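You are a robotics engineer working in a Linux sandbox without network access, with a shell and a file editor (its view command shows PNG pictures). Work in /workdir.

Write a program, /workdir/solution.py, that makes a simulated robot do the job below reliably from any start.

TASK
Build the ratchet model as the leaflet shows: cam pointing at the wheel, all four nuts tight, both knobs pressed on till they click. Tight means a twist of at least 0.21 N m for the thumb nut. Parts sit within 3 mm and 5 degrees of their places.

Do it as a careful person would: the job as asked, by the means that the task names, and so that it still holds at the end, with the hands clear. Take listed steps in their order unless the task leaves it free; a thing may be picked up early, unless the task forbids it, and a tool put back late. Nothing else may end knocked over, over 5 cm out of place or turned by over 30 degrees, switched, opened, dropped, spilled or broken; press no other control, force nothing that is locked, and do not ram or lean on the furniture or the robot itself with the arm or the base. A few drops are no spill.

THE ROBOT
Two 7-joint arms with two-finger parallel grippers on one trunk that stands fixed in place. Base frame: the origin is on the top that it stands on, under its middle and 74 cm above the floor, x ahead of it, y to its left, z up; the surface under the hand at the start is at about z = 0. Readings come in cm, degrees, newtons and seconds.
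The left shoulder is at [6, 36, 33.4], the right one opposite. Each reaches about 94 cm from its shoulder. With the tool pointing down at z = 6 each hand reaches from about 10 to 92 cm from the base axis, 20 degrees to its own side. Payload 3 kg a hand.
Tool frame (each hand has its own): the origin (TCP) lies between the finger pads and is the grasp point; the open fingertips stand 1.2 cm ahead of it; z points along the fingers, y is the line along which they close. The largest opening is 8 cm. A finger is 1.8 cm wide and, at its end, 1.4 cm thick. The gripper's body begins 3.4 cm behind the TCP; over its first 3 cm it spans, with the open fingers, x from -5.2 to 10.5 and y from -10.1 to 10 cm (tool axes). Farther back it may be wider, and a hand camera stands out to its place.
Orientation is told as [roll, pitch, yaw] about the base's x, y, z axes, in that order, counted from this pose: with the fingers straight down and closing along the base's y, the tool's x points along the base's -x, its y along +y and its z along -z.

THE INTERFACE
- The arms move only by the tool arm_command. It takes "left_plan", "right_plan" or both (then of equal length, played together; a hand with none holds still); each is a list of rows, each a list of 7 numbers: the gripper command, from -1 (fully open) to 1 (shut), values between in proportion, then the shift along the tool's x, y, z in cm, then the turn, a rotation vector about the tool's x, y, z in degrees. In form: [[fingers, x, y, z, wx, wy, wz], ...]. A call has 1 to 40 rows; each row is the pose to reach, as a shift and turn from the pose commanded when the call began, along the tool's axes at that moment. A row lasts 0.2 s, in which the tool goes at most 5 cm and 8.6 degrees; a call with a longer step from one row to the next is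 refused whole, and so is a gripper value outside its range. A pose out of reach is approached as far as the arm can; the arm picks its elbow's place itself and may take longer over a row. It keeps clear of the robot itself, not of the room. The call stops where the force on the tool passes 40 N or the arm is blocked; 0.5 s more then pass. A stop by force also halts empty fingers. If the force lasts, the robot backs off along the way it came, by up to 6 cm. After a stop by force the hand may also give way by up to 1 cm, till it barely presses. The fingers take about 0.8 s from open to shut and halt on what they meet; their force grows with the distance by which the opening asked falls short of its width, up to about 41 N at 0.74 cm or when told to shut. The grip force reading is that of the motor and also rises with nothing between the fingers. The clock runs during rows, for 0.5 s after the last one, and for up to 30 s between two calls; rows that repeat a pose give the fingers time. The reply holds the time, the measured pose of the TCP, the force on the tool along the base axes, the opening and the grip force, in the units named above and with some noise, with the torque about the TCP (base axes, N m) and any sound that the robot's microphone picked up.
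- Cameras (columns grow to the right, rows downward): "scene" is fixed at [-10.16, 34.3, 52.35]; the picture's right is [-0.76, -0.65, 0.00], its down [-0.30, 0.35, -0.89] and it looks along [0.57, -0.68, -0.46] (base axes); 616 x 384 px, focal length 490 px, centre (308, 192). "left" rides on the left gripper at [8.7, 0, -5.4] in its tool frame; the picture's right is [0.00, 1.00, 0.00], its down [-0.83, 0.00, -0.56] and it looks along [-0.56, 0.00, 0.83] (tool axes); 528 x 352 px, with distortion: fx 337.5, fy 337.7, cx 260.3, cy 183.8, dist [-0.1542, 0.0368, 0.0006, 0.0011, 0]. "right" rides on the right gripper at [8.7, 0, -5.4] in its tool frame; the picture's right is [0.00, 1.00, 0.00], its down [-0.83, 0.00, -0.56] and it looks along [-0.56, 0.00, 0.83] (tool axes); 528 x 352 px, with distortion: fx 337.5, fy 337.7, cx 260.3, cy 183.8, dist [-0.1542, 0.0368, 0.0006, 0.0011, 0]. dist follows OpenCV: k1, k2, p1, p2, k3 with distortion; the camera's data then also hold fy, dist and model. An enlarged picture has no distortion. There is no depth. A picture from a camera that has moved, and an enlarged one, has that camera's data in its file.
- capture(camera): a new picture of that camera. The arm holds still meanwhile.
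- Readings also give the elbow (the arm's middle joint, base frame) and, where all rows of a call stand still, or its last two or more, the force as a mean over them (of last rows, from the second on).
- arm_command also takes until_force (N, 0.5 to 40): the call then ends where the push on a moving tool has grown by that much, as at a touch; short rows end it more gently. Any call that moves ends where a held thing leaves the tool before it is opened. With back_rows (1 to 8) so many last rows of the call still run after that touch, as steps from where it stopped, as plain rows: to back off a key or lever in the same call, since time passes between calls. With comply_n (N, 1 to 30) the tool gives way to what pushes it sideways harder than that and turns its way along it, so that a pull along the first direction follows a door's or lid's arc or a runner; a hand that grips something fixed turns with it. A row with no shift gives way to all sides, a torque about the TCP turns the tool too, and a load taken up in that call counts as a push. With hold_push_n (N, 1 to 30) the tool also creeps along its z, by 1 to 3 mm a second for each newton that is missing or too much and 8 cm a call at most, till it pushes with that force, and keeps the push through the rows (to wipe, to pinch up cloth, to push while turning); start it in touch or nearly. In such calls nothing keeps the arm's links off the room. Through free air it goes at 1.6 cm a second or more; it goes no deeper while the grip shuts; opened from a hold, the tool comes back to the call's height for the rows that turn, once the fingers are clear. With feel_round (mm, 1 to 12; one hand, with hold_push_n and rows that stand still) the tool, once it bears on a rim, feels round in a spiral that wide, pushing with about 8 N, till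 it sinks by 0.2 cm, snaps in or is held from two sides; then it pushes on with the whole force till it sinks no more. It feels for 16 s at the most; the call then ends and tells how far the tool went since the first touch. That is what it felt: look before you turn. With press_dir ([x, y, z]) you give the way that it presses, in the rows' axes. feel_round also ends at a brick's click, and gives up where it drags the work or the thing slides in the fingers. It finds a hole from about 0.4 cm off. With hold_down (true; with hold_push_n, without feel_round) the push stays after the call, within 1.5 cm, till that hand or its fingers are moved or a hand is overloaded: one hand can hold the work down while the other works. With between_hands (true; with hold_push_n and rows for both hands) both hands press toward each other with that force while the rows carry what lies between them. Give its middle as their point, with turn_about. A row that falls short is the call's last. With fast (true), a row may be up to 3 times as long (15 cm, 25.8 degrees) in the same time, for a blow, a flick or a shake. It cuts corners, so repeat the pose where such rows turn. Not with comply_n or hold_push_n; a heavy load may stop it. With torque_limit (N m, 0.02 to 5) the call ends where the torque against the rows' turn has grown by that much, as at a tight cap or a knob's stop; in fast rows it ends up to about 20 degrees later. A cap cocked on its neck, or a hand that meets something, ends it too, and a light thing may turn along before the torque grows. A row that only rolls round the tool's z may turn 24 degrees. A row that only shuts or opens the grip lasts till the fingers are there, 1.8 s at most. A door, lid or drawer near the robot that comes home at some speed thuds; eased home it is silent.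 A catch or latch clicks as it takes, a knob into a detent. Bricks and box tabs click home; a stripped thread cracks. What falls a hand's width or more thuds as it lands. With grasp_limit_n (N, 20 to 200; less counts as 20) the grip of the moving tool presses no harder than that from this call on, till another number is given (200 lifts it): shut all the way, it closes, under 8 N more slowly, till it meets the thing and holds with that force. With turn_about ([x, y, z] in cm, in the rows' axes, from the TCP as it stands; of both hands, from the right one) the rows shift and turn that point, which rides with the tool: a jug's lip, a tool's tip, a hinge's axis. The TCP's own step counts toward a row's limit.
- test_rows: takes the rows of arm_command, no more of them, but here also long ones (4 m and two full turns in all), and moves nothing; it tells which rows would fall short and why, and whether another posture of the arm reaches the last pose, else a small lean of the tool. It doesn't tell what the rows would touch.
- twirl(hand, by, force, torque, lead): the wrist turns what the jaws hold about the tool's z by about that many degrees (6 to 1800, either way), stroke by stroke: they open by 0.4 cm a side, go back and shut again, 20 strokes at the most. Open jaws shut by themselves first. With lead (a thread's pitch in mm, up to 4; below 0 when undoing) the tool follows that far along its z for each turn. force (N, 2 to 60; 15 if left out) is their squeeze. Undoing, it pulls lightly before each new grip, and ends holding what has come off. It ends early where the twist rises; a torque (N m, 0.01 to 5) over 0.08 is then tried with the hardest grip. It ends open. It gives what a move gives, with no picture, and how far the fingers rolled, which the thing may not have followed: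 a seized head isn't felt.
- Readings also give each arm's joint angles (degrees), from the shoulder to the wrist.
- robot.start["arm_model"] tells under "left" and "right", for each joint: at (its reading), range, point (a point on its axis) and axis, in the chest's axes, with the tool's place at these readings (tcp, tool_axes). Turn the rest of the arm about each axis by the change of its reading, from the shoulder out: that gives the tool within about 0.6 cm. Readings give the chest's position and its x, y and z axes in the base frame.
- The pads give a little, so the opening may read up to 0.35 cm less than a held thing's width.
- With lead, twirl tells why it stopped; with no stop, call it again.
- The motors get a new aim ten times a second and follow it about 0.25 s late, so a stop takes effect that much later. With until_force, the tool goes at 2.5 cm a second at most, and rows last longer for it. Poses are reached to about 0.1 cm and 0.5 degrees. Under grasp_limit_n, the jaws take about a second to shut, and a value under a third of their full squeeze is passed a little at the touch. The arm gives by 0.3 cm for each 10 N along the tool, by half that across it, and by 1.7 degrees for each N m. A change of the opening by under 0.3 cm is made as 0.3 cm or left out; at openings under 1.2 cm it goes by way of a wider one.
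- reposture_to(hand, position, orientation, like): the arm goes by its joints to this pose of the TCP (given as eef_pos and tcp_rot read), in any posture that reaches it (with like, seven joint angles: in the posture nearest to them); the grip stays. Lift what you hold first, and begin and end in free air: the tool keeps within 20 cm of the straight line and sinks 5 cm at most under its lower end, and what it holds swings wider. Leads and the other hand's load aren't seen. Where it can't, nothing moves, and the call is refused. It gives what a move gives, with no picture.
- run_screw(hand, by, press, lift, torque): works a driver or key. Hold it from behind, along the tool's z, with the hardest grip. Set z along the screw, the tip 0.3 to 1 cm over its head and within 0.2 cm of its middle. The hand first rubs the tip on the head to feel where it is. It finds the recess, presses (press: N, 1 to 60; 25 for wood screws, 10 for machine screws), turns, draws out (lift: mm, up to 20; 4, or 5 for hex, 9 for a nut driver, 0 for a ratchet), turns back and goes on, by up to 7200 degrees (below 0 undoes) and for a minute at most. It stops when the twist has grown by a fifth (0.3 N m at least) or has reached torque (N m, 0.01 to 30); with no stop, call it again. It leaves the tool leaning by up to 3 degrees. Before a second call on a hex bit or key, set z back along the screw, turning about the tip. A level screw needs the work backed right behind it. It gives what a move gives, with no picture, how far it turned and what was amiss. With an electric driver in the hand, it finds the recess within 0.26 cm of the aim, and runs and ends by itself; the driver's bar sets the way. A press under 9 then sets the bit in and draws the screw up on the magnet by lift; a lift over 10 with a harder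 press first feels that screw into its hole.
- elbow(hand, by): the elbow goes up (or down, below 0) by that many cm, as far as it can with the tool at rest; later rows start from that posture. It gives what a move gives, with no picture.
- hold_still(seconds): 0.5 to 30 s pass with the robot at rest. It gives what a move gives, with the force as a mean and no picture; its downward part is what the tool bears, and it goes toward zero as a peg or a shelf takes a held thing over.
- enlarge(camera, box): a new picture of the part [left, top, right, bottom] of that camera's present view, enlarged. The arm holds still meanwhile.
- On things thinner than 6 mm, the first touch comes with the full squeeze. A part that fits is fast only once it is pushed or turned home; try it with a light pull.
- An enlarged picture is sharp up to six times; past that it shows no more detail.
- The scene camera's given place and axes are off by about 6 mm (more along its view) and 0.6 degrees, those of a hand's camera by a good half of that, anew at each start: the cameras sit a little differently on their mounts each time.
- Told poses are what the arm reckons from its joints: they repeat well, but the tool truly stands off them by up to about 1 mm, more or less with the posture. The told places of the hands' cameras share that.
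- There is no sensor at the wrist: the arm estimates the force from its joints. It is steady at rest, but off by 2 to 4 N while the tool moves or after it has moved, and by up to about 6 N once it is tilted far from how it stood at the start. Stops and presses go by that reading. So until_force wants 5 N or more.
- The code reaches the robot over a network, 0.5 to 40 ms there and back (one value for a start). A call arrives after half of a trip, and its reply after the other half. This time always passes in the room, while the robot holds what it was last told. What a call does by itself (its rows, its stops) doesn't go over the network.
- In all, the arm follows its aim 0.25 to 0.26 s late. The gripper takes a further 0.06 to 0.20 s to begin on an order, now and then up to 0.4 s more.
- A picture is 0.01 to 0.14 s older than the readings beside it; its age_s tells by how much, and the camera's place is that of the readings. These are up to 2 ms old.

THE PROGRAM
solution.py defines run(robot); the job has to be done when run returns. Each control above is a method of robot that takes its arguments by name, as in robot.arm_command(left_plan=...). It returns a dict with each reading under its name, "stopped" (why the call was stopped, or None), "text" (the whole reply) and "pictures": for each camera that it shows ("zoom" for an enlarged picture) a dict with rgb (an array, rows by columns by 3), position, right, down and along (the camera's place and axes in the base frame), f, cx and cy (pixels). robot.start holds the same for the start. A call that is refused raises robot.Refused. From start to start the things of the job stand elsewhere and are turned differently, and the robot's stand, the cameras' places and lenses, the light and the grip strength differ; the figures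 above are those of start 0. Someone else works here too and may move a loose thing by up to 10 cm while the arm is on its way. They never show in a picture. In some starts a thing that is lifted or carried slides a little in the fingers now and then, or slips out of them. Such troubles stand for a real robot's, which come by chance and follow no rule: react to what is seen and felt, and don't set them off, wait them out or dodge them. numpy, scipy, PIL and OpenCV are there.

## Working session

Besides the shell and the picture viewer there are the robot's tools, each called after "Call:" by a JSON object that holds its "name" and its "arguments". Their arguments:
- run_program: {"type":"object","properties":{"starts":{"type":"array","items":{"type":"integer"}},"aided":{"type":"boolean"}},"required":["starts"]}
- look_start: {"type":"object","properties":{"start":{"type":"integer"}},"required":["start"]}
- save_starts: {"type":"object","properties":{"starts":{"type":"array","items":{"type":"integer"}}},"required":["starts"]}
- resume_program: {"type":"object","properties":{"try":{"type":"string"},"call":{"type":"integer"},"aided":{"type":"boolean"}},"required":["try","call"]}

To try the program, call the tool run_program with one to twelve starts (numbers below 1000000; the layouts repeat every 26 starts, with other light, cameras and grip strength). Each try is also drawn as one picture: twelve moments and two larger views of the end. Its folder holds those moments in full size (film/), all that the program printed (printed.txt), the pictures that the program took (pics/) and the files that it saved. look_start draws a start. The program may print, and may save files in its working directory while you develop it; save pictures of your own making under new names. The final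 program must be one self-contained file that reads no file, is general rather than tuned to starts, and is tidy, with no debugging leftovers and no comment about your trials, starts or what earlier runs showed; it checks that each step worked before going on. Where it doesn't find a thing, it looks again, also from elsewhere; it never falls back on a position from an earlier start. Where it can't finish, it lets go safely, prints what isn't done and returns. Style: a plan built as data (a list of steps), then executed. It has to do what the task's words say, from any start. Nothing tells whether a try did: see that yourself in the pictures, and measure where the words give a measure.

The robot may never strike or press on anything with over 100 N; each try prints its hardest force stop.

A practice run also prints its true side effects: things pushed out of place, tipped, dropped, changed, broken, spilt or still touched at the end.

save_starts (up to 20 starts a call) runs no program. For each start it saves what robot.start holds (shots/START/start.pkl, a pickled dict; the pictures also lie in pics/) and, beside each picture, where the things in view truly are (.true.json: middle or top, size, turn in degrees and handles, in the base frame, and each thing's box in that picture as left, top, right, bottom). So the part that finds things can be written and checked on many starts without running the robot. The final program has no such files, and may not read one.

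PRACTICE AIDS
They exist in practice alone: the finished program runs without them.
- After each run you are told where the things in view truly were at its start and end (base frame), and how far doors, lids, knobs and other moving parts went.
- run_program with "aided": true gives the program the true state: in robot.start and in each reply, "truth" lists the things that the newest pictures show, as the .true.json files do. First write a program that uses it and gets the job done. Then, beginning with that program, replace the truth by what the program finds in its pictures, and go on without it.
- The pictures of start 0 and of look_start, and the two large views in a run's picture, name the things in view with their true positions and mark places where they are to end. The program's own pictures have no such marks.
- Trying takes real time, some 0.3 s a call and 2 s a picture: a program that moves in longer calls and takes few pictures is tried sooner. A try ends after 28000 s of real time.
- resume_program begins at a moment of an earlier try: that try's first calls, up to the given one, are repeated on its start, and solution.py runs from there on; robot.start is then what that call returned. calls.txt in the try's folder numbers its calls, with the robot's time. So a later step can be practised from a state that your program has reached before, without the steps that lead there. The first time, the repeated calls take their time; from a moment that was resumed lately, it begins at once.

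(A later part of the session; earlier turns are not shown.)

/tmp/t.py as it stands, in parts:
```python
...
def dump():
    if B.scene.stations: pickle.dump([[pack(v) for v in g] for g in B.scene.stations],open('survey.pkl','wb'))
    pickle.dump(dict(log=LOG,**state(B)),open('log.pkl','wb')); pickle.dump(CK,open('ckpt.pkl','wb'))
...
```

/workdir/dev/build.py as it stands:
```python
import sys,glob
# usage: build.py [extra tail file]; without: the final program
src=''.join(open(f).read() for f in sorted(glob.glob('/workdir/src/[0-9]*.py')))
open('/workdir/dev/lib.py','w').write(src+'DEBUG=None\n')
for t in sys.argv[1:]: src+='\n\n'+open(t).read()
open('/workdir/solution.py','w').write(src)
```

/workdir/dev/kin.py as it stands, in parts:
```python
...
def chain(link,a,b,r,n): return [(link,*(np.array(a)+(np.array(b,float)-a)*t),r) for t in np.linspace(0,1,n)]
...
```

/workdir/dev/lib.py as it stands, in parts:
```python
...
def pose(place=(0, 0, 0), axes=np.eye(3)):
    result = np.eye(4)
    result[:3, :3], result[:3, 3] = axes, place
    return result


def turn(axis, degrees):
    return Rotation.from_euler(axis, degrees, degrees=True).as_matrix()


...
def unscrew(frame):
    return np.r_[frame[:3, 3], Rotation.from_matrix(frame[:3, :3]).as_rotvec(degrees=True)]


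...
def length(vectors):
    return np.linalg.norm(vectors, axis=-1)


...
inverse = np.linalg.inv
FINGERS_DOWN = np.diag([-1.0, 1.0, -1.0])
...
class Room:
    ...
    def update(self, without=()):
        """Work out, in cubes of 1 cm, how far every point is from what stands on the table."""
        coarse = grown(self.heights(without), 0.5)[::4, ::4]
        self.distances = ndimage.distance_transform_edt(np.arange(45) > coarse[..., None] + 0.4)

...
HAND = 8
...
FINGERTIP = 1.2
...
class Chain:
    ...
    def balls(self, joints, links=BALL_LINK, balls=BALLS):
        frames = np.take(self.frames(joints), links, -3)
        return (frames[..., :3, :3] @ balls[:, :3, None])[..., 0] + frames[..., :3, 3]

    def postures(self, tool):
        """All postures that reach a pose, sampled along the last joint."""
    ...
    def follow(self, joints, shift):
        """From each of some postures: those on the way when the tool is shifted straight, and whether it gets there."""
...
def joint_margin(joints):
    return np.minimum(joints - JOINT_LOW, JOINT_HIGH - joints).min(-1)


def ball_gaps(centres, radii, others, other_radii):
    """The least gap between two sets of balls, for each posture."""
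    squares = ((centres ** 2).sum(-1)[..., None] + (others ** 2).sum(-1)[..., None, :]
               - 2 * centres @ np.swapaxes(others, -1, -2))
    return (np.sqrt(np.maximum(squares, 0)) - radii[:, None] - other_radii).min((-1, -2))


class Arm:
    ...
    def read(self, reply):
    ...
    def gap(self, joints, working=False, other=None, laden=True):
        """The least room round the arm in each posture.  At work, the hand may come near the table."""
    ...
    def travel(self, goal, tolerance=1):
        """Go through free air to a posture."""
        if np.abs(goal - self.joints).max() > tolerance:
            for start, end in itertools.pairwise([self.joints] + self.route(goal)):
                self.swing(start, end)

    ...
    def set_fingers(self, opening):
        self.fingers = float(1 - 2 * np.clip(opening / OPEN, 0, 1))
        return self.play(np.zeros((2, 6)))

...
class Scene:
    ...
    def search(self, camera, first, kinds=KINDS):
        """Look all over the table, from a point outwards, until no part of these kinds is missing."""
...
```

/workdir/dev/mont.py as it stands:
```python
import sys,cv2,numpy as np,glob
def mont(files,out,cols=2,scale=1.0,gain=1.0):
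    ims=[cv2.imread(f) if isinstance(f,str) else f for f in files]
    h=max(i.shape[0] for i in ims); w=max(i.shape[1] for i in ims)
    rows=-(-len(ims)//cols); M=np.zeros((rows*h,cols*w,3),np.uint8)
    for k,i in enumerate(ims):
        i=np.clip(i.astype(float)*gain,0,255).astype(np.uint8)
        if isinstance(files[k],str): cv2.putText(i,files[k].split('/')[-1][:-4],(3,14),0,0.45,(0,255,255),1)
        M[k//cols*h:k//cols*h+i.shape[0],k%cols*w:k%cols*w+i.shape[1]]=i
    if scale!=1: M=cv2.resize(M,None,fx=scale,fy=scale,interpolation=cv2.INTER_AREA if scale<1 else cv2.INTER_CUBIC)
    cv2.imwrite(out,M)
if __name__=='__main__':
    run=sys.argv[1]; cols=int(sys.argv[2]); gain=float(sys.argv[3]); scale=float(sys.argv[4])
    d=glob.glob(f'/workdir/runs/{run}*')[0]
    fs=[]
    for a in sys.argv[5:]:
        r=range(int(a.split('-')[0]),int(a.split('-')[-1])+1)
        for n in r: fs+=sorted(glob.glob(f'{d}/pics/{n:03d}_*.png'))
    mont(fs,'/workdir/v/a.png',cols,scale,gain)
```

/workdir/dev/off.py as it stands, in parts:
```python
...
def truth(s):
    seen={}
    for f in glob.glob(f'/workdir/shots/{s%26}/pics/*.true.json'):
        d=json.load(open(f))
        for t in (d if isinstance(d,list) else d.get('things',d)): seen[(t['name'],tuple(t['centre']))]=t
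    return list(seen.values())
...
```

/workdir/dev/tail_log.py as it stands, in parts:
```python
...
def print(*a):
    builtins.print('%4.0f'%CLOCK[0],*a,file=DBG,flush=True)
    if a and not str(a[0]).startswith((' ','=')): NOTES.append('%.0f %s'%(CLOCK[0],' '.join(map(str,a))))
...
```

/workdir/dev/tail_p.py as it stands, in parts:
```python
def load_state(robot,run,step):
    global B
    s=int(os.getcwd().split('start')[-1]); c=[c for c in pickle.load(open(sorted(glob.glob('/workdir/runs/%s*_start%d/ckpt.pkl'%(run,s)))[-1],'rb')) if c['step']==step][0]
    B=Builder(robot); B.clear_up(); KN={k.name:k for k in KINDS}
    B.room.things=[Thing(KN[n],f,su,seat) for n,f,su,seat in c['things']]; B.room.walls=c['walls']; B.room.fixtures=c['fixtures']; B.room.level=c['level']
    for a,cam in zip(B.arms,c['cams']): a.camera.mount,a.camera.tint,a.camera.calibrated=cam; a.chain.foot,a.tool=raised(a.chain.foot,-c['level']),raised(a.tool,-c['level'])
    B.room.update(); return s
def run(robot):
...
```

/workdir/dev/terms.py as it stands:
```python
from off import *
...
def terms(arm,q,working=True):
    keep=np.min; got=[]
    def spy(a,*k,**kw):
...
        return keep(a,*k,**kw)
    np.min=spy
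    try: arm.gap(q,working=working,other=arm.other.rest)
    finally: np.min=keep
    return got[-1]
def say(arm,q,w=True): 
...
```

```bash
cd /workdir; cat dev/tail_p.py; cat dev/guard3.py; for d in runs/056*; do echo "== $d"; grep -v '^ *[0-9]*   ' $d/dbg.txt | grep -v '== step' | cut -c1-170 | head -14; done
```

```text
def load_state(robot,run,step):
    global B
    s=int(os.getcwd().split('start')[-1]); c=[c for c in pickle.load(open(sorted(glob.glob('/workdir/runs/%s*_start%d/ckpt.pkl'%(run,s)))[-1],'rb')) if c['step']==step][0]
    B=Builder(robot); B.clear_up(); KN={k.name:k for k in KINDS}
    B.room.things=[Thing(KN[n],f,su,seat) for n,f,su,seat in c['things']]; B.room.walls=c['walls']; B.room.fixtures=c['fixtures']; B.room.level=c['level']
    for a,cam in zip(B.arms,c['cams']): a.camera.mount,a.camera.tint,a.camera.calibrated=cam; a.chain.foot,a.tool=raised(a.chain.foot,-c['level']),raised(a.tool,-c['level'])
    B.room.update(); return s
def run(robot):
    s=load_state(robot,'056',1); arm=B.arms[0]; rng=np.random.default_rng(s); OUT=[]; t0=time.time()
    t=min((t for t in B.room.things),key=lambda t:length(carry(t.frame,t.kind.middle)[:2]-(6,-36)))
    def rep(q):
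        T=arm.chain.tool(q); ang=Rotation.from_matrix(T[:3,:3]@FINGERS_DOWN).as_euler('xyz',degrees=True)
        try: r=arm.call('reposture_to',hand='right',position=(T[:3,3]+(0,0,B.room.level)).tolist(),orientation=ang.tolist(),like=((q-arm.chain.zeros)*arm.chain.signs).tolist()); return 'ok' if not r['stopped'] else r['stopped']
        except Refusal as e: return 'refused'
    pl=Planner(B.room,t); kind=t.kind
    while time.time()-t0<420:
        lean=rng.choice(LEANS); g=raised(grip_for(kind,0,lean),.7-kind.tips if kind is BLOCK else 0)
        tools=[t.frame@upright(rng.choice(kind.spine),0,0,rng.uniform(0,360))@pose((0,rng.uniform(-2.4,2.4),0))@g for i in range(24)]
        a=first(pl.approaches(arm,tools,(4.5,6.2,8),[LIFTS[rng.integers(6)]],[t]))
        if not a: continue
        o=dict(a=a.__dict__,lean=lean); OUT.append(o); B.room.update()
        try: arm.travel(a.hover); arm.set_fingers(a.opening)
        except Trouble as e: o['travel']=str(e); o['at']=arm.joints; continue
        o['q0']=arm.joints; way=unscrew(inverse(arm.tool)@a.tool)
        o['test']=robot.test_rows(right_plan=[[arm.fingers,*(way*i/20)] for i in range(1,21)])['text']
        r=arm.call('arm_command',right_plan=[[arm.fingers,*(way*min(i,10)/10)] for i in range(1,12)],until_force=15); o['text']=r['text'].split('clock')[0]; o['q1']=arm.joints; o['err']=unscrew(inverse(a.tool)@arm.tool)
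        way=unscrew(inverse(arm.tool)@pose(a.lift)@a.tool)
        r=arm.call('arm_command',right_plan=[[arm.fingers,*(way*min(i,6)/6)] for i in range(1,8)]); o['back']=r['text'].split('clock')[0]; o['q2']=arm.joints
        if length(o['err'][:3])>.3 and rep(a.hover)=='ok':
            path=arm.chain.follow(a.joints[None],a.lift)[0][:-1,0]; o['res']=[]
            for q in path[::2][::-1]:
                w=rep(q); o['res'].append((q,w,arm.joints))
                if w!='ok': break
            for q,w,_ in o['res'][::-1][1:]: rep(q)
    pickle.dump(OUT,open('guard.pkl','wb')); builtins.print(len(OUT),kind.name)
from terms import *
import collections
room,cams=world(0); arm=cams['right'].arm; room.fixtures*=0; room.update(); room.walls=[(np.array([0,1.]),-200)]
def gd(q):
    C=arm.chain.balls(q,GUARD_LINK,GUARDS); o=GUARD_LINK>2; H=length(C[o][:,None]-C[~o])-GUARDS[o,3,None]-GUARDS[~o,3]; k,l=np.unravel_index(H.argmin(),H.shape)
    return H.min(),'%d/%d'%(GUARD_LINK[o][k],GUARD_LINK[~o][l]),GUARDS[o][k,:3].round(0)
if __name__=='__main__':
  for s in (0,11,16,3):
    O=pickle.load(open('/workdir/runs/057_start%d/guard.pkl'%s,'rb')); print('==',s,len(O),collections.Counter(o['travel'][:40] for o in O if 'travel' in o))
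    print('  refused hover',[(round(gd(o['a']['hover'])[0],1),gd(o['a']['hover'])[1]) for o in O if 'travel' in o][:14])
    O=[o for o in O if 'err' in o]; ok=[o for o in O if length(o['err'][:3])<.3]; print('  ok',len(ok),'of',len(O),'gaps',np.percentile([gd(o['q1'])[0] for o in ok],[0,25,50,100]).round(1) if ok else '')
    for o in [o for o in O if length(o['err'][:3])>=.3][:9]:
        m=re.search(r'\(row \d+: ([^;]*);',o['test']); g=gd(o['q1']); r=o.get('res')
        print('   lean',o['lean'],'short %.1f'%length(o['err'][:3]),(m[1][-22:] if m else 'test ok'),'plan %.1f'%gd(o['a']['joints'])[0],'at %.1f'%g[0],g[1],g[2],'z %.1f'%arm.chain.tool(o['q1'])[2,3],'jm %.0f'%joint_margin(o['q1']),'dq %.0f'%np.abs(o['q1']-o['a']['joints']).max(),'| rep',(len(r),r[-1][1][:12],round(gd(r[-1][0])[0],1)) if r else '')
== runs/056_start0
  79 put the bush on the main post: reposture_to was refused: it found no way there; nothing moved
 103 put the bush on the main post: the right hand fell short
 143 put the bush on the main post: the right hand fell short
 184 put the bush on the main post: the bush slipped out of the fingers
 251 put the wheel on the bush: reposture_to was refused: it found no way there; nothing moved
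 267 put the wheel on the bush: reposture_to was refused: it found no way there; nothing moved
 326 put the green pawl on its pin: the green pawl is not where it was
1725 DONE
1725 real 1539s
== runs/056_start1
 231 put the bush on the main post: the bush is not where it was
 423 put the cam between the pawls, pointing at the wheel: the cam does not sit well
 724 put the cover on the spacers: this hold does not bring the cover to its place
1878 tighten nut 4: the nut does not come tight
2064 DONE
2064 real 1686s
== runs/056_start10
 250 put the cam between the pawls, pointing at the wheel: the right hand fell short
 264 put the cam between the pawls, pointing at the wheel: the cam stands otherwise than was thought
 339 put the spring block beside the green pawl: the right hand fell short
 486 put the spring block beside the red pawl: the right hand fell short
 496 put the spring block beside the red pawl: no way was found to bring the spring block to its place
 521 put the spring block beside the red pawl: no way was found to bring the spring block to its place
 544 put the spring block beside the red pawl: no way was found to bring the spring block to its place
 569 put the spring block beside the red pawl: no way was found to bring the spring block to its place
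 594 put the spring block beside the red pawl: no way was found to bring the spring block to its place
 618 put the spring block beside the red pawl: no way was found to bring the spring block to its place
 642 put the spring block beside the red pawl: no way was found to bring the spring block to its place
 642 GAVE UP 8
 642 real 1028s
== runs/056_start11
 102 put the bush on the main post: the right hand fell short
 132 put the bush on the main post: the right hand fell short
 202 put the bush on the main post: the left hand fell short
 207 put the bush on the main post: no way was found to bring the bush to its place
 227 put the bush on the main post: no way was found to bring the bush to its place
 245 put the bush on the main post: no way was found to bring the bush to its place
 262 put the bush on the main post: no way was found to bring the bush to its place
 282 put the bush on the main post: no way was found to bring the bush to its place
 282 GAVE UP 2
 282 real 636s
== runs/056_start12
 267 put the cam between the pawls, pointing at the wheel: the cam stands otherwise than was thought
 288 put the cam between the pawls, pointing at the wheel: this hold does not bring the cam to its place
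 486 put the spacer on stud 2: this hold does not bring the spacer to its place
 547 put the spacer on stud 2: reposture_to was refused: it found no way there; nothing moved
 603 put the spacer on stud 2: this hold does not bring the spacer to its place
1745 DONE
1745 real 1395s
== runs/056_start13
 242 put the cam between the pawls, pointing at the wheel: the cam stands otherwise than was thought
 267 put the cam between the pawls, pointing at the wheel: the cam stands otherwise than was thought
 457 make room for the spacers: the spacer slipped out of the fingers
1051 put the spacer on stud 4: no spacer was found
1168 put the spacer on stud 4: no spacer was found
1273 put the spacer on stud 4: no spacer was found
1383 put the spacer on stud 4: no spacer was found
1498 put the spacer on stud 4: no spacer was found
1608 put the spacer on stud 4: no spacer was found
1722 put the spacer on stud 4: no spacer was found
1834 put the spacer on stud 4: no spacer was found
1834 GAVE UP 13
1834 real 1841s
== runs/056_start15
 254 put the red pawl on its pin: the right hand fell short
 292 put the red pawl on its pin: the right hand fell short
 666 put the spacer on stud 3: reposture_to was refused: it found no way there; nothing moved
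 745 put the spacer on stud 4: reposture_to was refused: it found no way there; nothing moved
1246 put the thumb nut on stud 3: the thumb nut is not where it was
1733 DONE
1733 real 1535s
== runs/056_start16
 331 put the spring block beside the red pawl: the right hand fell short
 366 put the spring block beside the red pawl: reposture_to was refused: it found no way there; nothing moved
 404 put the spring block beside the red pawl: reposture_to was refused: it found no way there; nothing moved
 452 put the spring block beside the red pawl: the spring block is not between the fingers
 537 put the spring block beside the red pawl: the left hand fell short
 582 put the spring block beside the red pawl: the right hand fell short
 637 put the spring block beside the red pawl: the left hand fell short
 644 put the spring block beside the red pawl: no way was found to bring the spring block to its place
 644 GAVE UP 8
 644 real 1010s
== runs/056_start2
 279 put the bush on the main post: the bush slipped out of the fingers
 445 put the bush on the main post: no bush was found
 529 put the bush on the main post: no bush was found
 609 put the bush on the main post: no bush was found
 690 put the bush on the main post: no bush was found
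 777 put the bush on the main post: no bush was found
 858 put the bush on the main post: no bush was found
 938 put the bush on the main post: no bush was found
 938 GAVE UP 2
 938 real 1056s
== runs/056_start3
 167 put the green pawl on its pin: the right hand fell short
 212 put the green pawl on its pin: the green pawl is not between the fingers
 237 put the green pawl on its pin: the right hand fell short
 281 put the green pawl on its pin: the right hand fell short
 327 put the green pawl on its pin: the right hand fell short
 513 put the red pawl on its pin: the red pawl is not between the fingers
 542 put the red pawl on its pin: the red pawl slipped out of the fingers
 664 put the red pawl on its pin: no red pawl was found
 725 put the red pawl on its pin: no red pawl was found
 787 put the red pawl on its pin: no red pawl was found
 852 put the red pawl on its pin: no red pawl was found
 912 put the red pawl on its pin: no red pawl was found
 972 put the red pawl on its pin: no red pawl was found
 972 GAVE UP 5
== runs/056_start5
 169 put the bush on the main post: the bush slipped out of the fingers
 301 put the bush on the main post: no bush was found
 369 put the bush on the main post: no bush was found
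 434 put the bush on the main post: no bush was found
 504 put the bush on the main post: no bush was found
 571 put the bush on the main post: no bush was found
 639 put the bush on the main post: no bush was found
 705 put the bush on the main post: no bush was found
 705 GAVE UP 2
 705 real 876s
== runs/056_start6
 236 put the red pawl on its pin: the red pawl is not where it was
 425 put the spring block beside the red pawl: the right hand fell short
 599 put the spacer on stud 2: the right hand fell short
 790 make room for the nuts: the yellow knob is not where it was
1024 put the thumb nut on stud 2: the thumb nut is not where it was
1710 DONE
1710 real 1406s
```

```bash
cd /workdir/dev; export OMP_NUM_THREADS=1 OPENBLAS_NUM_THREADS=1; python3 build.py tail_log.py; cat > /tmp/a.py <<'E'
from off import *
for s in range(26):
    out=[]
    for t in truth(s):
        c=np.array(t['centre']); d=c[:2]-(6,-36)
        if length(d)<16.5 and c[2]<8 and 'base' not in t['name']: out.append('%s %.1f@%.0f'%(t['name'][:14],length(d),np.degrees(np.arctan2(d[1],d[0]))))
    print(s,'; '.join(sorted(set(out))))
E
python3 /tmp/a.py 2>&1 || (cp /tmp/a.py ./_a.py; python3 _a.py)
```

```text
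Traceback (most recent call last):
  File "/tmp/a.py", line 1, in <module>
    from off import *
ModuleNotFoundError: No module named 'off'
0 wide bronze bu 13.9@-5
1 
2 
3 green model pa 15.0@-35
4 
5 cover spacer 16.0@32
6 black spring b 12.3@58
7 
8 black spring b 15.7@-5
9 
10 black spring b 12.5@-42
11 black spring b 15.9@38; wide bronze bu 12.9@20
12 
13 
14 black spring b 14.1@-53; red model pawl 15.4@42
15 green model pa 15.4@-11; red model pawl 14.7@38
16 black spring b 13.1@44
17 
18 black spring b 14.2@42; wide bronze bu 12.0@-45
19 
20 toothed ratche 14.7@85
21 black spring b 14.2@-68
22 
23 red model pawl 16.0@-12
24 black spring b 15.7@-32
25 cover spacer 12.3@-25
```

View /workdir/start0/pics/000_scene.png

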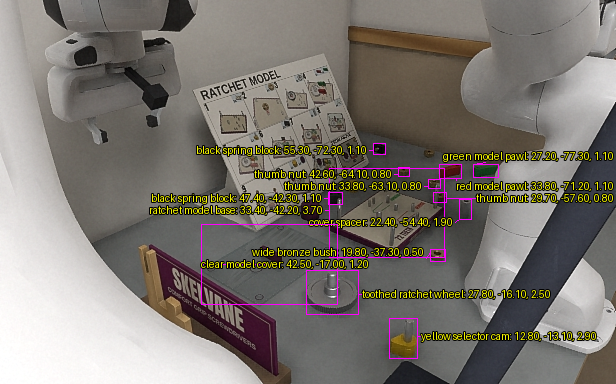

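```bash
cd /workdir/dev; export OMP_NUM_THREADS=1 OPENBLAS_NUM_THREADS=1; cat > _a.py <<'E'
from off import *
O=pickle.load(open('/workdir/runs/057_start11/guard.pkl','rb'))
O=[o for o in O if 'err' in o]
for o in O[:3]: print(o['test'][:900]); print('--',o['text'][:400]); print()
E
python3 _a.py; cat guard2.py | head -30; cat terms.py; ls /workdir/runs/055* 
```

```text
right hand would fall short: row 17, 18, 19, 20 (row 17: the arm would meet the robot's body; short by 0.6 cm and 0.0 degrees; no clear posture reaches the last pose from here; it does with the tool turned by [-13.0, 2.0, 8.0] degrees about the base axes)
-- 

right hand would fall short: row 18, 19, 20 (row 18: the arm would meet the robot's body; short by 0.7 cm and 0.0 degrees; no clear posture reaches the last pose from here; it does with the tool turned by [-11.0, 10.0, 0.0] degrees about the base axes)
-- 

right hand would fall short: row 15, 16, 17, 18, 19, 20 (row 15: the arm would meet the robot's body; short by 0.8 cm and 0.0 degrees; no clear posture reaches the last pose from here; it does with the tool turned by [-12.0, 9.0, 0.0] degrees about the base axes)
-- 

from terms import *
import collections
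O=[]
for s in (0,4): O+=pickle.load(open('/workdir/runs/055_start%d/guard.pkl'%s,'rb'))
print(collections.Counter(o['travel'][:60] for o in O if 'travel' in o))
O=[o for o in O if 'tests' in o]
room,cams=world(0); arm=cams['left'].arm; room.fixtures*=0; room.update(); room.walls=[(np.array([0,1.]),-200)]
def gaps(q,o):
    C=arm.chain.balls(q); D=arm.other.chain.balls(o); G=length(C[:,None]-D)-BALLS[:,3,None]-BALLS[:,3]; i,j=np.unravel_index(G.argmin(),G.shape)
    C=arm.chain.balls(q,GUARD_LINK,GUARDS); D=arm.other.chain.balls(o,GUARD_LINK,GUARDS); H=length(C[:,None]-D)-GUARDS[:,3,None]-GUARDS[:,3]; k,l=np.unravel_index(H.argmin(),H.shape)
    return G.min(),H.min(),GUARD_LINK[k],GUARD_LINK[l],ball_gaps(arm.chain.balls(q),BALLS[:,3],MAST[:,:3],MAST[:,3])
why=collections.defaultdict(list); R=[]; OK=[]
for o in O:
    for dz,t in o['tests']:
        m=re.search(r'\(row (\d+): ([^;]*); short by ([\d.]+)',t)
        if m:
            d=(int(m[1])-1)*.5-float(m[3]); q=o['q0']
            if dz: q=arm.chain.follow(q[None],(0,0,dz))[0][-1,0]
            p,ok=arm.chain.follow(q[None],o['way']*max(d,.01))
            if ok[0] and d>0: why[m[2],dz<0].append(gaps(p[-1,0],o['other']))
    r=o['res']
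    if len(r)>1 and r[-1][1]!='ok': R.append(gaps((r[-2][0]+r[-1][0])/2,o['other']))
    elif r and r[-1][1]=='ok': OK.append(gaps(r[-1][0],o['other']))
for k,v in list(why.items())+[('rep refused',R),('rep ok',OK)]:
    v=np.array(v); print(k,len(v))
    if len(v):
      for p in sorted(set(map(tuple,v[:,2:4]))):
        s=(v[:,2:4]==p).all(1); print('    ',p,s.sum(),'balls',np.percentile(v[s,0],[0,25,50,75,100]).round(1),'guard',np.percentile(v[s,1],[0,25,50,75,100]).round(1))
print(O[0]['tests'][0][1][:400])
print('----')
from off import *
N='table wall mast other oguard guard hand fore'.split()
def terms(arm,q,working=True):
    keep=np.min; got=[]
    def spy(a,*k,**kw):
        if isinstance(a,list) and len(a)==8: got.append(np.array(a))
        return keep(a,*k,**kw)
    np.min=spy
    try: arm.gap(q,working=working,other=arm.other.rest)
    finally: np.min=keep
    return got[-1]
def say(arm,q,w=True): 
    t=terms(arm,q[None],w)[:,0]; return '%s %s %s'%(q.round().astype(int),arm.chain.tool(q)[:3,3].round(1),' '.join('%s %.1f'%(n,v) for n,v in zip(N,t) if v<5))
/workdir/runs/055_start0:
calls.txt
dbg.txt
film
film.png
guard.pkl
pics
printed.txt
solution.py

/workdir/runs/055_start4:
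calls.txt
dbg.txt
film
film.png
guard.pkl
pics
printed.txt
solution.py
```

```bash
cd /workdir/dev; python3 - <<'E'
s=open('tail_p.py').read()
head=s[:s.index('def run(robot):')]
open('tail_q.py','w').write(head+'''def run(robot):
    import re
    s=load_state(robot,'056',1); rng=np.random.default_rng(s); OUT=[]; t0=time.time()
    arm=B.arms[1 if s==12 else 0]; B.room.update(); arm.other.travel(arm.other.rest)
    while time.time()-t0<500:
        bear=rng.choice([10,30,50,70] if arm.side=='left' else [-65,-45,-25,0,20,45,65]); yaw=rng.choice([0,180,0,180,90,270,45,135,225,315]); lean=rng.choice([0,15,30,45,58])
        out=turn('z',bear)[:,0]; R=turn('z',bear)@turn('y',lean)@turn('z',yaw)@FINGERS_DOWN
        def tool(r,z): return pose(np.r_[6,-36,z]+r*out-FINGERTIP*R[:,2],R)
        q=arm.chain.postures(tool(14,1.5)); q=q[joint_margin(q)>4]
        if not len(q): continue
        C=arm.chain.balls(q,GUARD_LINK,GUARDS); o=(GUARD_LINK>2)&(GUARD_LINK<HAND); g=ball_gaps(C[:,o],GUARDS[o,3],C[:,GUARD_LINK<3],GUARDS[GUARD_LINK<3,3])
        q=q[g>0]
        if not len(q): continue
        shift=7*out+(0,0,11); path,ok=arm.chain.follow(q,np.tile(shift,(len(q),1))); ok&=arm.gap(path[-1])>1.5
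        if not ok.any(): continue
        k=rng.choice(np.flatnonzero(ok)); o=dict(bear=bear,yaw=yaw,lean=lean,side=arm.side,q=q[k],tests=[])
        try: arm.travel(path[-1,k])
        except Trouble as e: continue
        o['q0']=arm.joints; o['other']=arm.other.joints; OUT.append(o)
        for op in (0,8):
            arm.set_fingers(op)
            for z in (0.6,2.4):
                rows=[[arm.fingers,*unscrew(inverse(arm.tool)@tool(r,zz))] for r,zz in [(21,12.5),(21,8),(21,4)]+[(r,z) for r in np.arange(21,7.9,-.5)]]
                o['tests'].append((op,z,robot.test_rows(**{arm.side+'_plan':rows})['text']))
    pickle.dump(OUT,open('guard.pkl','wb')); builtins.print(len(OUT))
''')
E
cat tail_log.py tail_q.py > /tmp/t.py; python3 build.py /tmp/t.py
```

```text
(no output)
```

Call:
{"name": "run_program", "arguments": {"starts": [12,1,2]}}

```text
start 12: the program ran to its end; ended at 1284 s after 998 calls; force stops 1, the hardest at 40 N; side effects: none; picture: runs/058_start12/film.png
truly, at the start (base frame, cm): ratchet model base middle [29.7, -31.0, 3.7], turned -98.0 degrees; wide bronze bush middle [8.0, -16.8, 0.5], turned -163.0 degrees; toothed ratchet wheel middle [26.2, -3.1, 2.5], turned 8.0 degrees; green model pawl middle [47.7, -54.5, 1.1], turned -1.0 degrees; red model pawl middle [25.7, -63.6, 1.1], turned -94.0 degrees; yellow selector cam middle [28.5, 5.6, 2.9], turned -55.0 degrees; black spring block middle [22.0, -54.1, 1.1], turned -157.0 degrees; black spring block middle [41.1, -56.7, 1.1], turned -80.0 degrees; cover spacer middle [36.7, -48.1, 1.9], turned 165.0 degrees; cover spacer middle [33.3, -64.3, 1.9], turned 163.0 degrees; cover spacer middle [27.5, -49.2, 1.9], turned 4.0 degrees; cover spacer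 middle [52.8, -62.2, 1.9], turned -163.0 degrees; clear model cover middle [42.8, -4.6, 1.2], turned -89.0 degrees; thumb nut middle [42.5, -47.7, 0.8], turned -98.0 degrees; thumb nut middle [36.2, -54.4, 0.8], turned 152.0 degrees; thumb nut middle [27.3, -53.8, 0.8], turned -113.0 degrees
truly, at the end (base frame, cm): ratchet model base middle [29.7, -31.0, 3.7], turned -98.0 degrees; wide bronze bush middle [8.0, -16.8, 0.5], turned -163.0 degrees; toothed ratchet wheel middle [26.2, -3.1, 2.5], turned 8.0 degrees; green model pawl middle [47.7, -54.5, 1.1], turned -1.0 degrees; red model pawl middle [25.7, -63.6, 1.1], turned -94.0 degrees; yellow selector cam middle [28.5, 5.6, 2.9], turned -55.0 degrees; black spring block middle [22.0, -54.1, 1.1], turned -157.0 degrees; black spring block middle [41.1, -56.7, 1.1], turned -80.0 degrees; cover spacer middle [36.7, -48.1, 1.9], turned 165.0 degrees; cover spacer middle [33.3, -64.3, 1.9], turned 163.0 degrees; cover spacer middle [27.5, -49.2, 1.9], turned 4.0 degrees; cover spacer middle [52.8, -62.2, 1.9], turned -163.0 degrees; clear model cover middle [42.8, -4.6, 1.2], turned -89.0 degrees; thumb nut middle [42.5, -47.7, 0.8], turned -98.0 degrees; thumb nut middle [36.2, -54.4, 0.8], turned 152.0 degrees; thumb nut middle [27.3, -53.8, 0.8], turned -113.0 degrees
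90

start 1: the program ran to its end; ended at 1251 s after 1066 calls; force stops 0; side effects: none; picture: runs/058_start1/film.png
truly, at the start (base frame, cm): ratchet model base middle [26.9, -39.1, 3.7], turned -13.0 degrees; wide bronze bush middle [17.1, -7.4, 0.5], turned 21.0 degrees; toothed ratchet wheel middle [20.2, -21.3, 2.5], turned -66.0 degrees; green model pawl middle [40.4, -70.6, 1.1], turned -73.0 degrees; red model pawl middle [26.5, -59.3, 1.1], turned 6.0 degrees; yellow selector cam middle [24.7, -5.3, 2.9], turned -147.0 degrees; black spring block middle [29.8, -71.7, 1.1], turned 155.0 degrees; cover spacer middle [44.9, -60.1, 1.9], turned -53.0 degrees; cover spacer middle [38.7, -80.4, 1.9], turned -79.0 degrees; cover spacer middle [40.7, -59.5, 1.9], turned -35.0 degrees; cover spacer middle [45.9, -77.0, 1.9], turned 61.0 degrees; clear model cover middle [39.6, -12.6, 1.2], turned -71.0 degrees; thumb nut middle [41.6, -53.2, 0.8], turned -100.0 degrees; thumb nut middle [34.9, -55.8, 0.8], turned 79.0 degrees; thumb nut middle [34.8, -63.5, 0.8], turned -102.0 degrees; thumb nut middle [24.6, -70.9, 0.8], turned -88.0 degrees
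truly, at the end (base frame, cm): ratchet model base middle [26.9, -39.1, 3.7], turned -13.0 degrees; wide bronze bush middle [17.1, -7.4, 0.5], turned 21.0 degrees; toothed ratchet wheel middle [20.2, -21.3, 2.5], turned -66.0 degrees; green model pawl middle [40.4, -70.6, 1.1], turned -73.0 degrees; red model pawl middle [26.5, -59.3, 1.1], turned 6.0 degrees; yellow selector cam middle [24.7, -5.3, 2.9], turned -147.0 degrees; cover spacer middle [44.9, -60.1, 1.9], turned -53.0 degrees; cover spacer middle [40.7, -59.5, 1.9], turned -35.0 degrees; clear model cover middle [39.6, -12.6, 1.2], turned -71.0 degrees; thumb nut middle [41.6, -53.2, 0.8], turned -100.0 degrees; thumb nut middle [34.9, -55.8, 0.8], turned 79.0 degrees; thumb nut middle [34.8, -63.5, 0.8], turned -102.0 degrees; small yellow knob middle [44.1, -46.5, 1.1], turned -32.0 degrees; display sign middle [35.0, 3.0, 6.0], turned 0.0 degrees; stepped display side middle [31.0, 10.0, 10.1], turned -90.0 degrees; slotted panel rest middle [35.0, 10.0, 1.3], turned -90.0 degrees
130

start 2: the program ran to its end; ended at 1238 s after 1023 calls; force stops 0; side effects: none; picture: runs/058_start2/film.png
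truly, at the start (base frame, cm): ratchet model base middle [22.5, -36.0, 3.7], turned 83.0 degrees; wide bronze bush middle [27.8, -18.7, 0.5], turned 30.0 degrees; toothed ratchet wheel middle [16.4, -11.6, 2.5], turned 52.0 degrees; green model pawl middle [56.8, -65.0, 1.1], turned 47.0 degrees; red model pawl middle [36.5, -45.9, 1.1], turned -133.0 degrees; yellow selector cam middle [25.9, -6.3, 2.9], turned 65.0 degrees; black spring block middle [44.9, -43.7, 1.1], turned 135.0 degrees; cover spacer middle [45.3, -70.4, 1.9], turned 12.0 degrees; cover spacer middle [29.4, -58.3, 1.9], turned -65.0 degrees; cover spacer middle [65.3, -63.2, 1.9], turned 17.0 degrees; clear model cover middle [42.3, -5.2, 1.2], turned -96.0 degrees; thumb nut middle [38.3, -33.2, 0.8], turned 87.0 degrees; thumb nut middle [39.0, -53.5, 0.8], turned -110.0 degrees; thumb nut middle [34.6, -61.7, 0.8], turned -4.0 degrees; big purple knob middle [35.9, -26.8, 1.6], turned 83.0 degrees; small yellow knob middle [47.7, -32.6, 1.1], turned 116.0 degrees
truly, at the end (base frame, cm): ratchet model base middle [22.5, -36.0, 3.7], turned 83.0 degrees; toothed ratchet wheel middle [16.4, -11.6, 2.5], turned 52.0 degrees; yellow selector cam middle [25.9, -6.3, 2.9], turned 65.0 degrees; black spring block middle [20.7, -58.0, 1.1], turned 62.0 degrees; cover spacer middle [16.3, -50.3, 1.9], turned -62.0 degrees; clear model cover middle [42.3, -5.2, 1.2], turned -96.0 degrees; thumb nut middle [15.6, -58.1, 0.8], turned 69.0 degrees; small yellow knob middle [47.7, -32.6, 1.1], turned 116.0 degrees; display sign middle [35.0, 13.0, 6.0], turned 0.0 degrees; model leaflet middle [62.4, -32.0, 13.3], turned -90.0 degrees; stepped display side middle [31.0, 20.0, 10.1], turned -90.0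 degrees; slotted panel rest middle [35.0, 20.0, 1.3], turned -90.0 degrees
122
```

```bash
cd /workdir/dev; export OMP_NUM_THREADS=1 OPENBLAS_NUM_THREADS=1; grep STOP ../runs/058_start12/dbg.txt; cat > guard4.py <<'E'
from off import *
import collections
def load(s):
    O=pickle.load(open('/workdir/runs/058_start%d/guard.pkl'%s,'rb'))
    for o in O:
        o['r']=[]
        for op,z,t in o['tests']:
            m=re.search(r'\(row (\d+): ([^;]*); short by ([\d.]+)',t)
            if not m: o['r'].append((7.9,'ok')); continue
            n=int(m[1]); o['r'].append((21-(n-4)*.5+float(m[3]) if n>3 else 21+n/10,m[2]))
    return O
if __name__=='__main__':
  for S in ([12],[1,2]):
    O=sum((load(s) for s in S),[]); print(collections.Counter(w for o in O for r,w in o['r']))
    print('opening diff',np.percentile([o['r'][2][0]-o['r'][0][0] for o in O],[0,25,50,75,100]),'z diff',np.percentile([o['r'][1][0]-o['r'][0][0] for o in O],[0,25,50,75,100]))
    for y in ([0],[180],[90,270],[45,315],[135,225]):
        print('yaw',y)
        for l in (0,15,30,45,58):
            print('  lean',l,' '.join('%d:%.1f%s'%(o['bear'],o['r'][0][0],'' if 'body' in o['r'][0][1] else '*') for o in sorted(O,key=lambda o:o['bear']) if o['yaw'] in y and o['lean']==l))
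E
python3 guard4.py
```

```text
 824    STOP stopped (left hand): the force on the tool passed its limit at 40 N (the readings are from after the stop) (ha
 824    STOP stopped (left hand): the force on the tool passed its limit at 40 N (the readings are from after the stop) (ha
Counter({"the arm would meet the robot's body": 352, 'the arm would meet the other arm': 6, 'ok': 2})
opening diff [-0.1  0.   0.1  2.   2.8] z diff [-0.1  0.   0.   0.8  2.9]
yaw [0]
  lean 0 
  lean 15 50:18.9 50:19.0
  lean 30 30:15.9 50:15.9
  lean 45 50:12.9
  lean 58 10:10.3 30:10.3 30:10.3 30:10.3 50:10.4 70:10.3 70:10.3 70:10.3 70:10.3
yaw [180]
  lean 0 10:15.5 10:15.5 10:15.6
  lean 15 
  lean 30 50:12.2 70:12.1 70:12.1 70:12.1
  lean 45 30:10.1 30:10.1 50:10.1 70:10.1 70:10.1
  lean 58 10:7.9* 70:8.3 70:8.4
yaw [90, 270]
  lean 0 
  lean 15 50:18.7 50:18.7
  lean 30 10:16.2 30:16.5 30:16.4
  lean 45 50:13.8 70:13.8 70:13.8
  lean 58 30:11.5 30:11.4 50:11.5 70:11.4 70:11.4 70:11.4
yaw [45, 315]
  lean 0 30:17.9
  lean 15 30:14.8 50:14.9 70:15.1 70:14.9 70:14.8
  lean 30 10:12.6 10:12.6 30:12.9 50:13.1 50:13.2 70:13.2
  lean 45 10:11.1 10:10.4 30:11.1 30:11.1 30:10.7 70:10.6 70:10.7
  lean 58 30:9.8 50:9.8 50:9.7 70:9.7
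yaw [135, 225]
  lean 0 30:17.0
  lean 15 10:15.2 30:14.9 30:14.9 50:15.4* 70:14.9
  lean 30 10:13.3 10:12.6 10:13.2 30:12.9 70:13.2
  lean 45 10:10.5 30:10.7 50:10.9 70:11.2 70:10.7 70:10.6 70:10.7
  lean 58 10:9.6 10:9.4 10:9.6 70:9.6 70:9.6 70:9.6
Counter({"the arm would meet the robot's body": 971, 'ok': 27, 'joint 4 at its end (1 is at the shoulder)': 10})
opening diff [-0.9  0.   0.6  2.2  3.2] z diff [-0.2  0.1  0.7  1.6  2.9]
yaw [0]
  lean 0 
  lean 15 
  lean 30 
  lean 45 -65:11.8 -45:12.1 -45:12.1 -45:12.0 -25:12.3 -25:12.3 -25:12.5 0:12.7 0:12.6 0:12.8 0:12.7 0:12.6 20:12.9 20:12.9 20:12.9 20:12.9 45:13.0 45:13.1 45:13.0 45:13.0 45:13.0 45:12.9 65:12.9 65:13.0 65:12.9 65:13.0 65:12.9 65:12.9 65:12.9 65:12.9
  lean 58 -65:9.3 -65:9.2 -45:9.6 -45:9.6 -45:9.6 -45:9.5 -25:9.9 -25:9.8 -25:9.8 0:10.1 0:10.1 0:10.1 20:10.4 20:10.4 20:10.3 20:10.3 20:10.3 20:10.3 20:10.3 20:10.3 20:10.2 45:10.4 45:10.4 45:10.4 65:10.4 65:10.4 65:10.4
yaw [180]
  lean 0 
  lean 15 
  lean 30 
  lean 45 -65:9.0 -65:9.0 -65:9.9 -45:9.3 -45:9.3 -45:9.4 -45:9.2* -45:9.3 -45:9.9 -45:9.5 -25:9.6 -25:10.0 -25:9.6 -25:10.5 -25:9.6 0:9.9 0:9.9 0:9.9 20:10.1 45:10.2 45:10.5 45:10.5 45:10.2 65:10.2 65:10.2 65:10.5 65:10.1
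  lean 58 -65:7.9* -65:7.9* -45:7.9* -45:7.9* -45:7.9* -45:7.9* -45:7.9* -45:7.9* -45:7.9* -45:7.9* 0:7.9* 0:7.9* 0:7.9* 20:8.4 20:8.4 20:8.4 20:8.6 20:8.4 20:8.6 20:8.4 20:8.4 20:8.3 45:8.6 45:8.6 45:8.4 65:8.4
yaw [90, 270]
  lean 0 
  lean 15 
  lean 30 
  lean 45 -65:12.7 -45:13.0 -45:12.9 -25:13.3 0:13.6 0:13.5 0:13.5 0:13.5 0:13.6 0:13.5 0:13.5 20:13.8 20:13.7 20:13.8 20:13.7 20:13.8 20:13.7 45:13.9 65:13.8 65:13.8 65:13.8 65:13.7
  lean 58 -65:10.3 -65:10.3 -45:10.6 -45:10.6 -45:10.6 0:11.2 0:11.2 20:11.4 20:11.4 45:11.5 45:11.5 45:11.6 45:11.4 65:11.4 65:11.4
yaw [45, 315]
  lean 0 
  lean 15 
  lean 30 
  lean 45 -65:9.2 -45:10.5 -45:9.4 -45:9.5 -45:9.5 -45:10.5 -25:10.8 -25:10.7 0:11.6 0:10.3 0:11.0 0:10.3 20:10.6 20:10.6 20:11.7 20:10.5 20:11.1 45:11.2 45:10.9 45:11.0 45:11.0 65:10.9 65:11.1 65:10.8 65:11.1 65:11.1
  lean 58 -65:8.6 -65:8.6 -45:8.9 -45:8.9 -45:8.8 -25:9.2 0:9.5 0:9.6 0:9.6 0:9.5 0:9.6 0:9.5 0:9.5 0:9.4 20:9.7 20:9.6 20:9.6 20:9.6 20:9.7 45:9.8 45:9.8 45:9.8 65:9.7 65:9.6
yaw [135, 225]
  lean 0 
  lean 15 
  lean 30 
  lean 45 -65:9.5 -45:10.6 -45:9.4 -45:9.5 -45:9.4 -25:10.9 -25:10.9 -25:9.7 -25:11.0 -25:11.0 0:12.4 0:11.0 20:12.5 20:12.0 20:11.0 20:11.1 20:11.1 20:11.9 20:10.6 20:10.6 45:11.0 45:11.1 45:10.9 65:11.0 65:11.5 65:11.1 65:11.0 65:11.5 65:11.1 65:11.0 65:11.4 65:10.7
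  lean 58 -65:8.7 -45:8.8 -45:8.9 -45:8.9 -45:8.8 -25:9.2 -25:9.2 -25:9.1 -25:9.1 -25:9.2 0:9.5 0:9.5 20:9.7 20:9.7 20:9.8 20:9.6 20:9.6 45:9.9 45:9.8 45:9.7 45:9.7 65:9.7 65:9.7
```

```bash
cd /workdir/dev; python3 - <<'E'
s=open('tail_p.py').read()
head=s[:s.index('def run(robot):')]
open('tail_q.py','w').write(head+'''def run(robot):
    import re
    s=load_state(robot,'056',1); rng=np.random.default_rng(s+100); OUT=[]; t0=time.time()
    arm=B.arms[1 if s==12 else 0]; B.room.update(); arm.other.travel(arm.other.rest)
    while time.time()-t0<600:
        bear=rng.uniform(-10,90) if arm.side=='left' else rng.uniform(-80,90); lean=rng.choice([-28,-20,-10,0,12,24,36,45,52,58]); yaw=rng.uniform(-100,100)+180*(lean<0 or lean==0 and rng.random()<.7)
        out=turn('z',bear)[:,0]; R=turn('z',bear+yaw)@turn('y',lean)@FINGERS_DOWN
        def tool(r,z): return pose(np.r_[6,-36,z]+r*out-FINGERTIP*R[:,2],R)
        q=arm.chain.postures(tool(rng.uniform(12,19),1.5)); q=q[joint_margin(q)>3]
        if not len(q): continue
        C=arm.chain.balls(q,GUARD_LINK,GUARDS); o=(GUARD_LINK>2)&(GUARD_LINK<HAND); g=ball_gaps(C[:,o],GUARDS[o,3],C[:,GUARD_LINK<3],GUARDS[GUARD_LINK<3,3])
        q=q[g>-1]
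        if not len(q): continue
        shift=tool(23,13)[:3,3]-arm.chain.tool(q[0])[:3,3]; path,ok=arm.chain.follow(q,np.tile(shift,(len(q),1))); ok&=arm.gap(path[-1])>2
        if not ok.any(): continue
        k=rng.choice(np.flatnonzero(ok)); o=dict(bear=bear,yaw=yaw,lean=lean,side=arm.side,q=q[k],tests=[],R=R)
        try: arm.travel(path[-1,k])
        except Trouble as e: continue
        o['q0']=arm.joints; o['other']=arm.other.joints; OUT.append(o)
        for op in (3.5,8):
            arm.set_fingers(op)
            for z in (1,rng.uniform(2,14)):
                rows=[[arm.fingers,*unscrew(inverse(arm.tool)@tool(r,zz))] for r,zz in [(23,13),(23,(13+z)/2),(23,z)]+[(r,z) for r in np.arange(23,7.9,-.5)]]
                o['tests'].append((op,z,robot.test_rows(**{arm.side+'_plan':rows})['text']))
    pickle.dump(OUT,open('guard.pkl','wb')); builtins.print(len(OUT))
''')
E
cat tail_log.py tail_q.py > /tmp/t.py; python3 build.py /tmp/t.py
```

```text
(no output)
```

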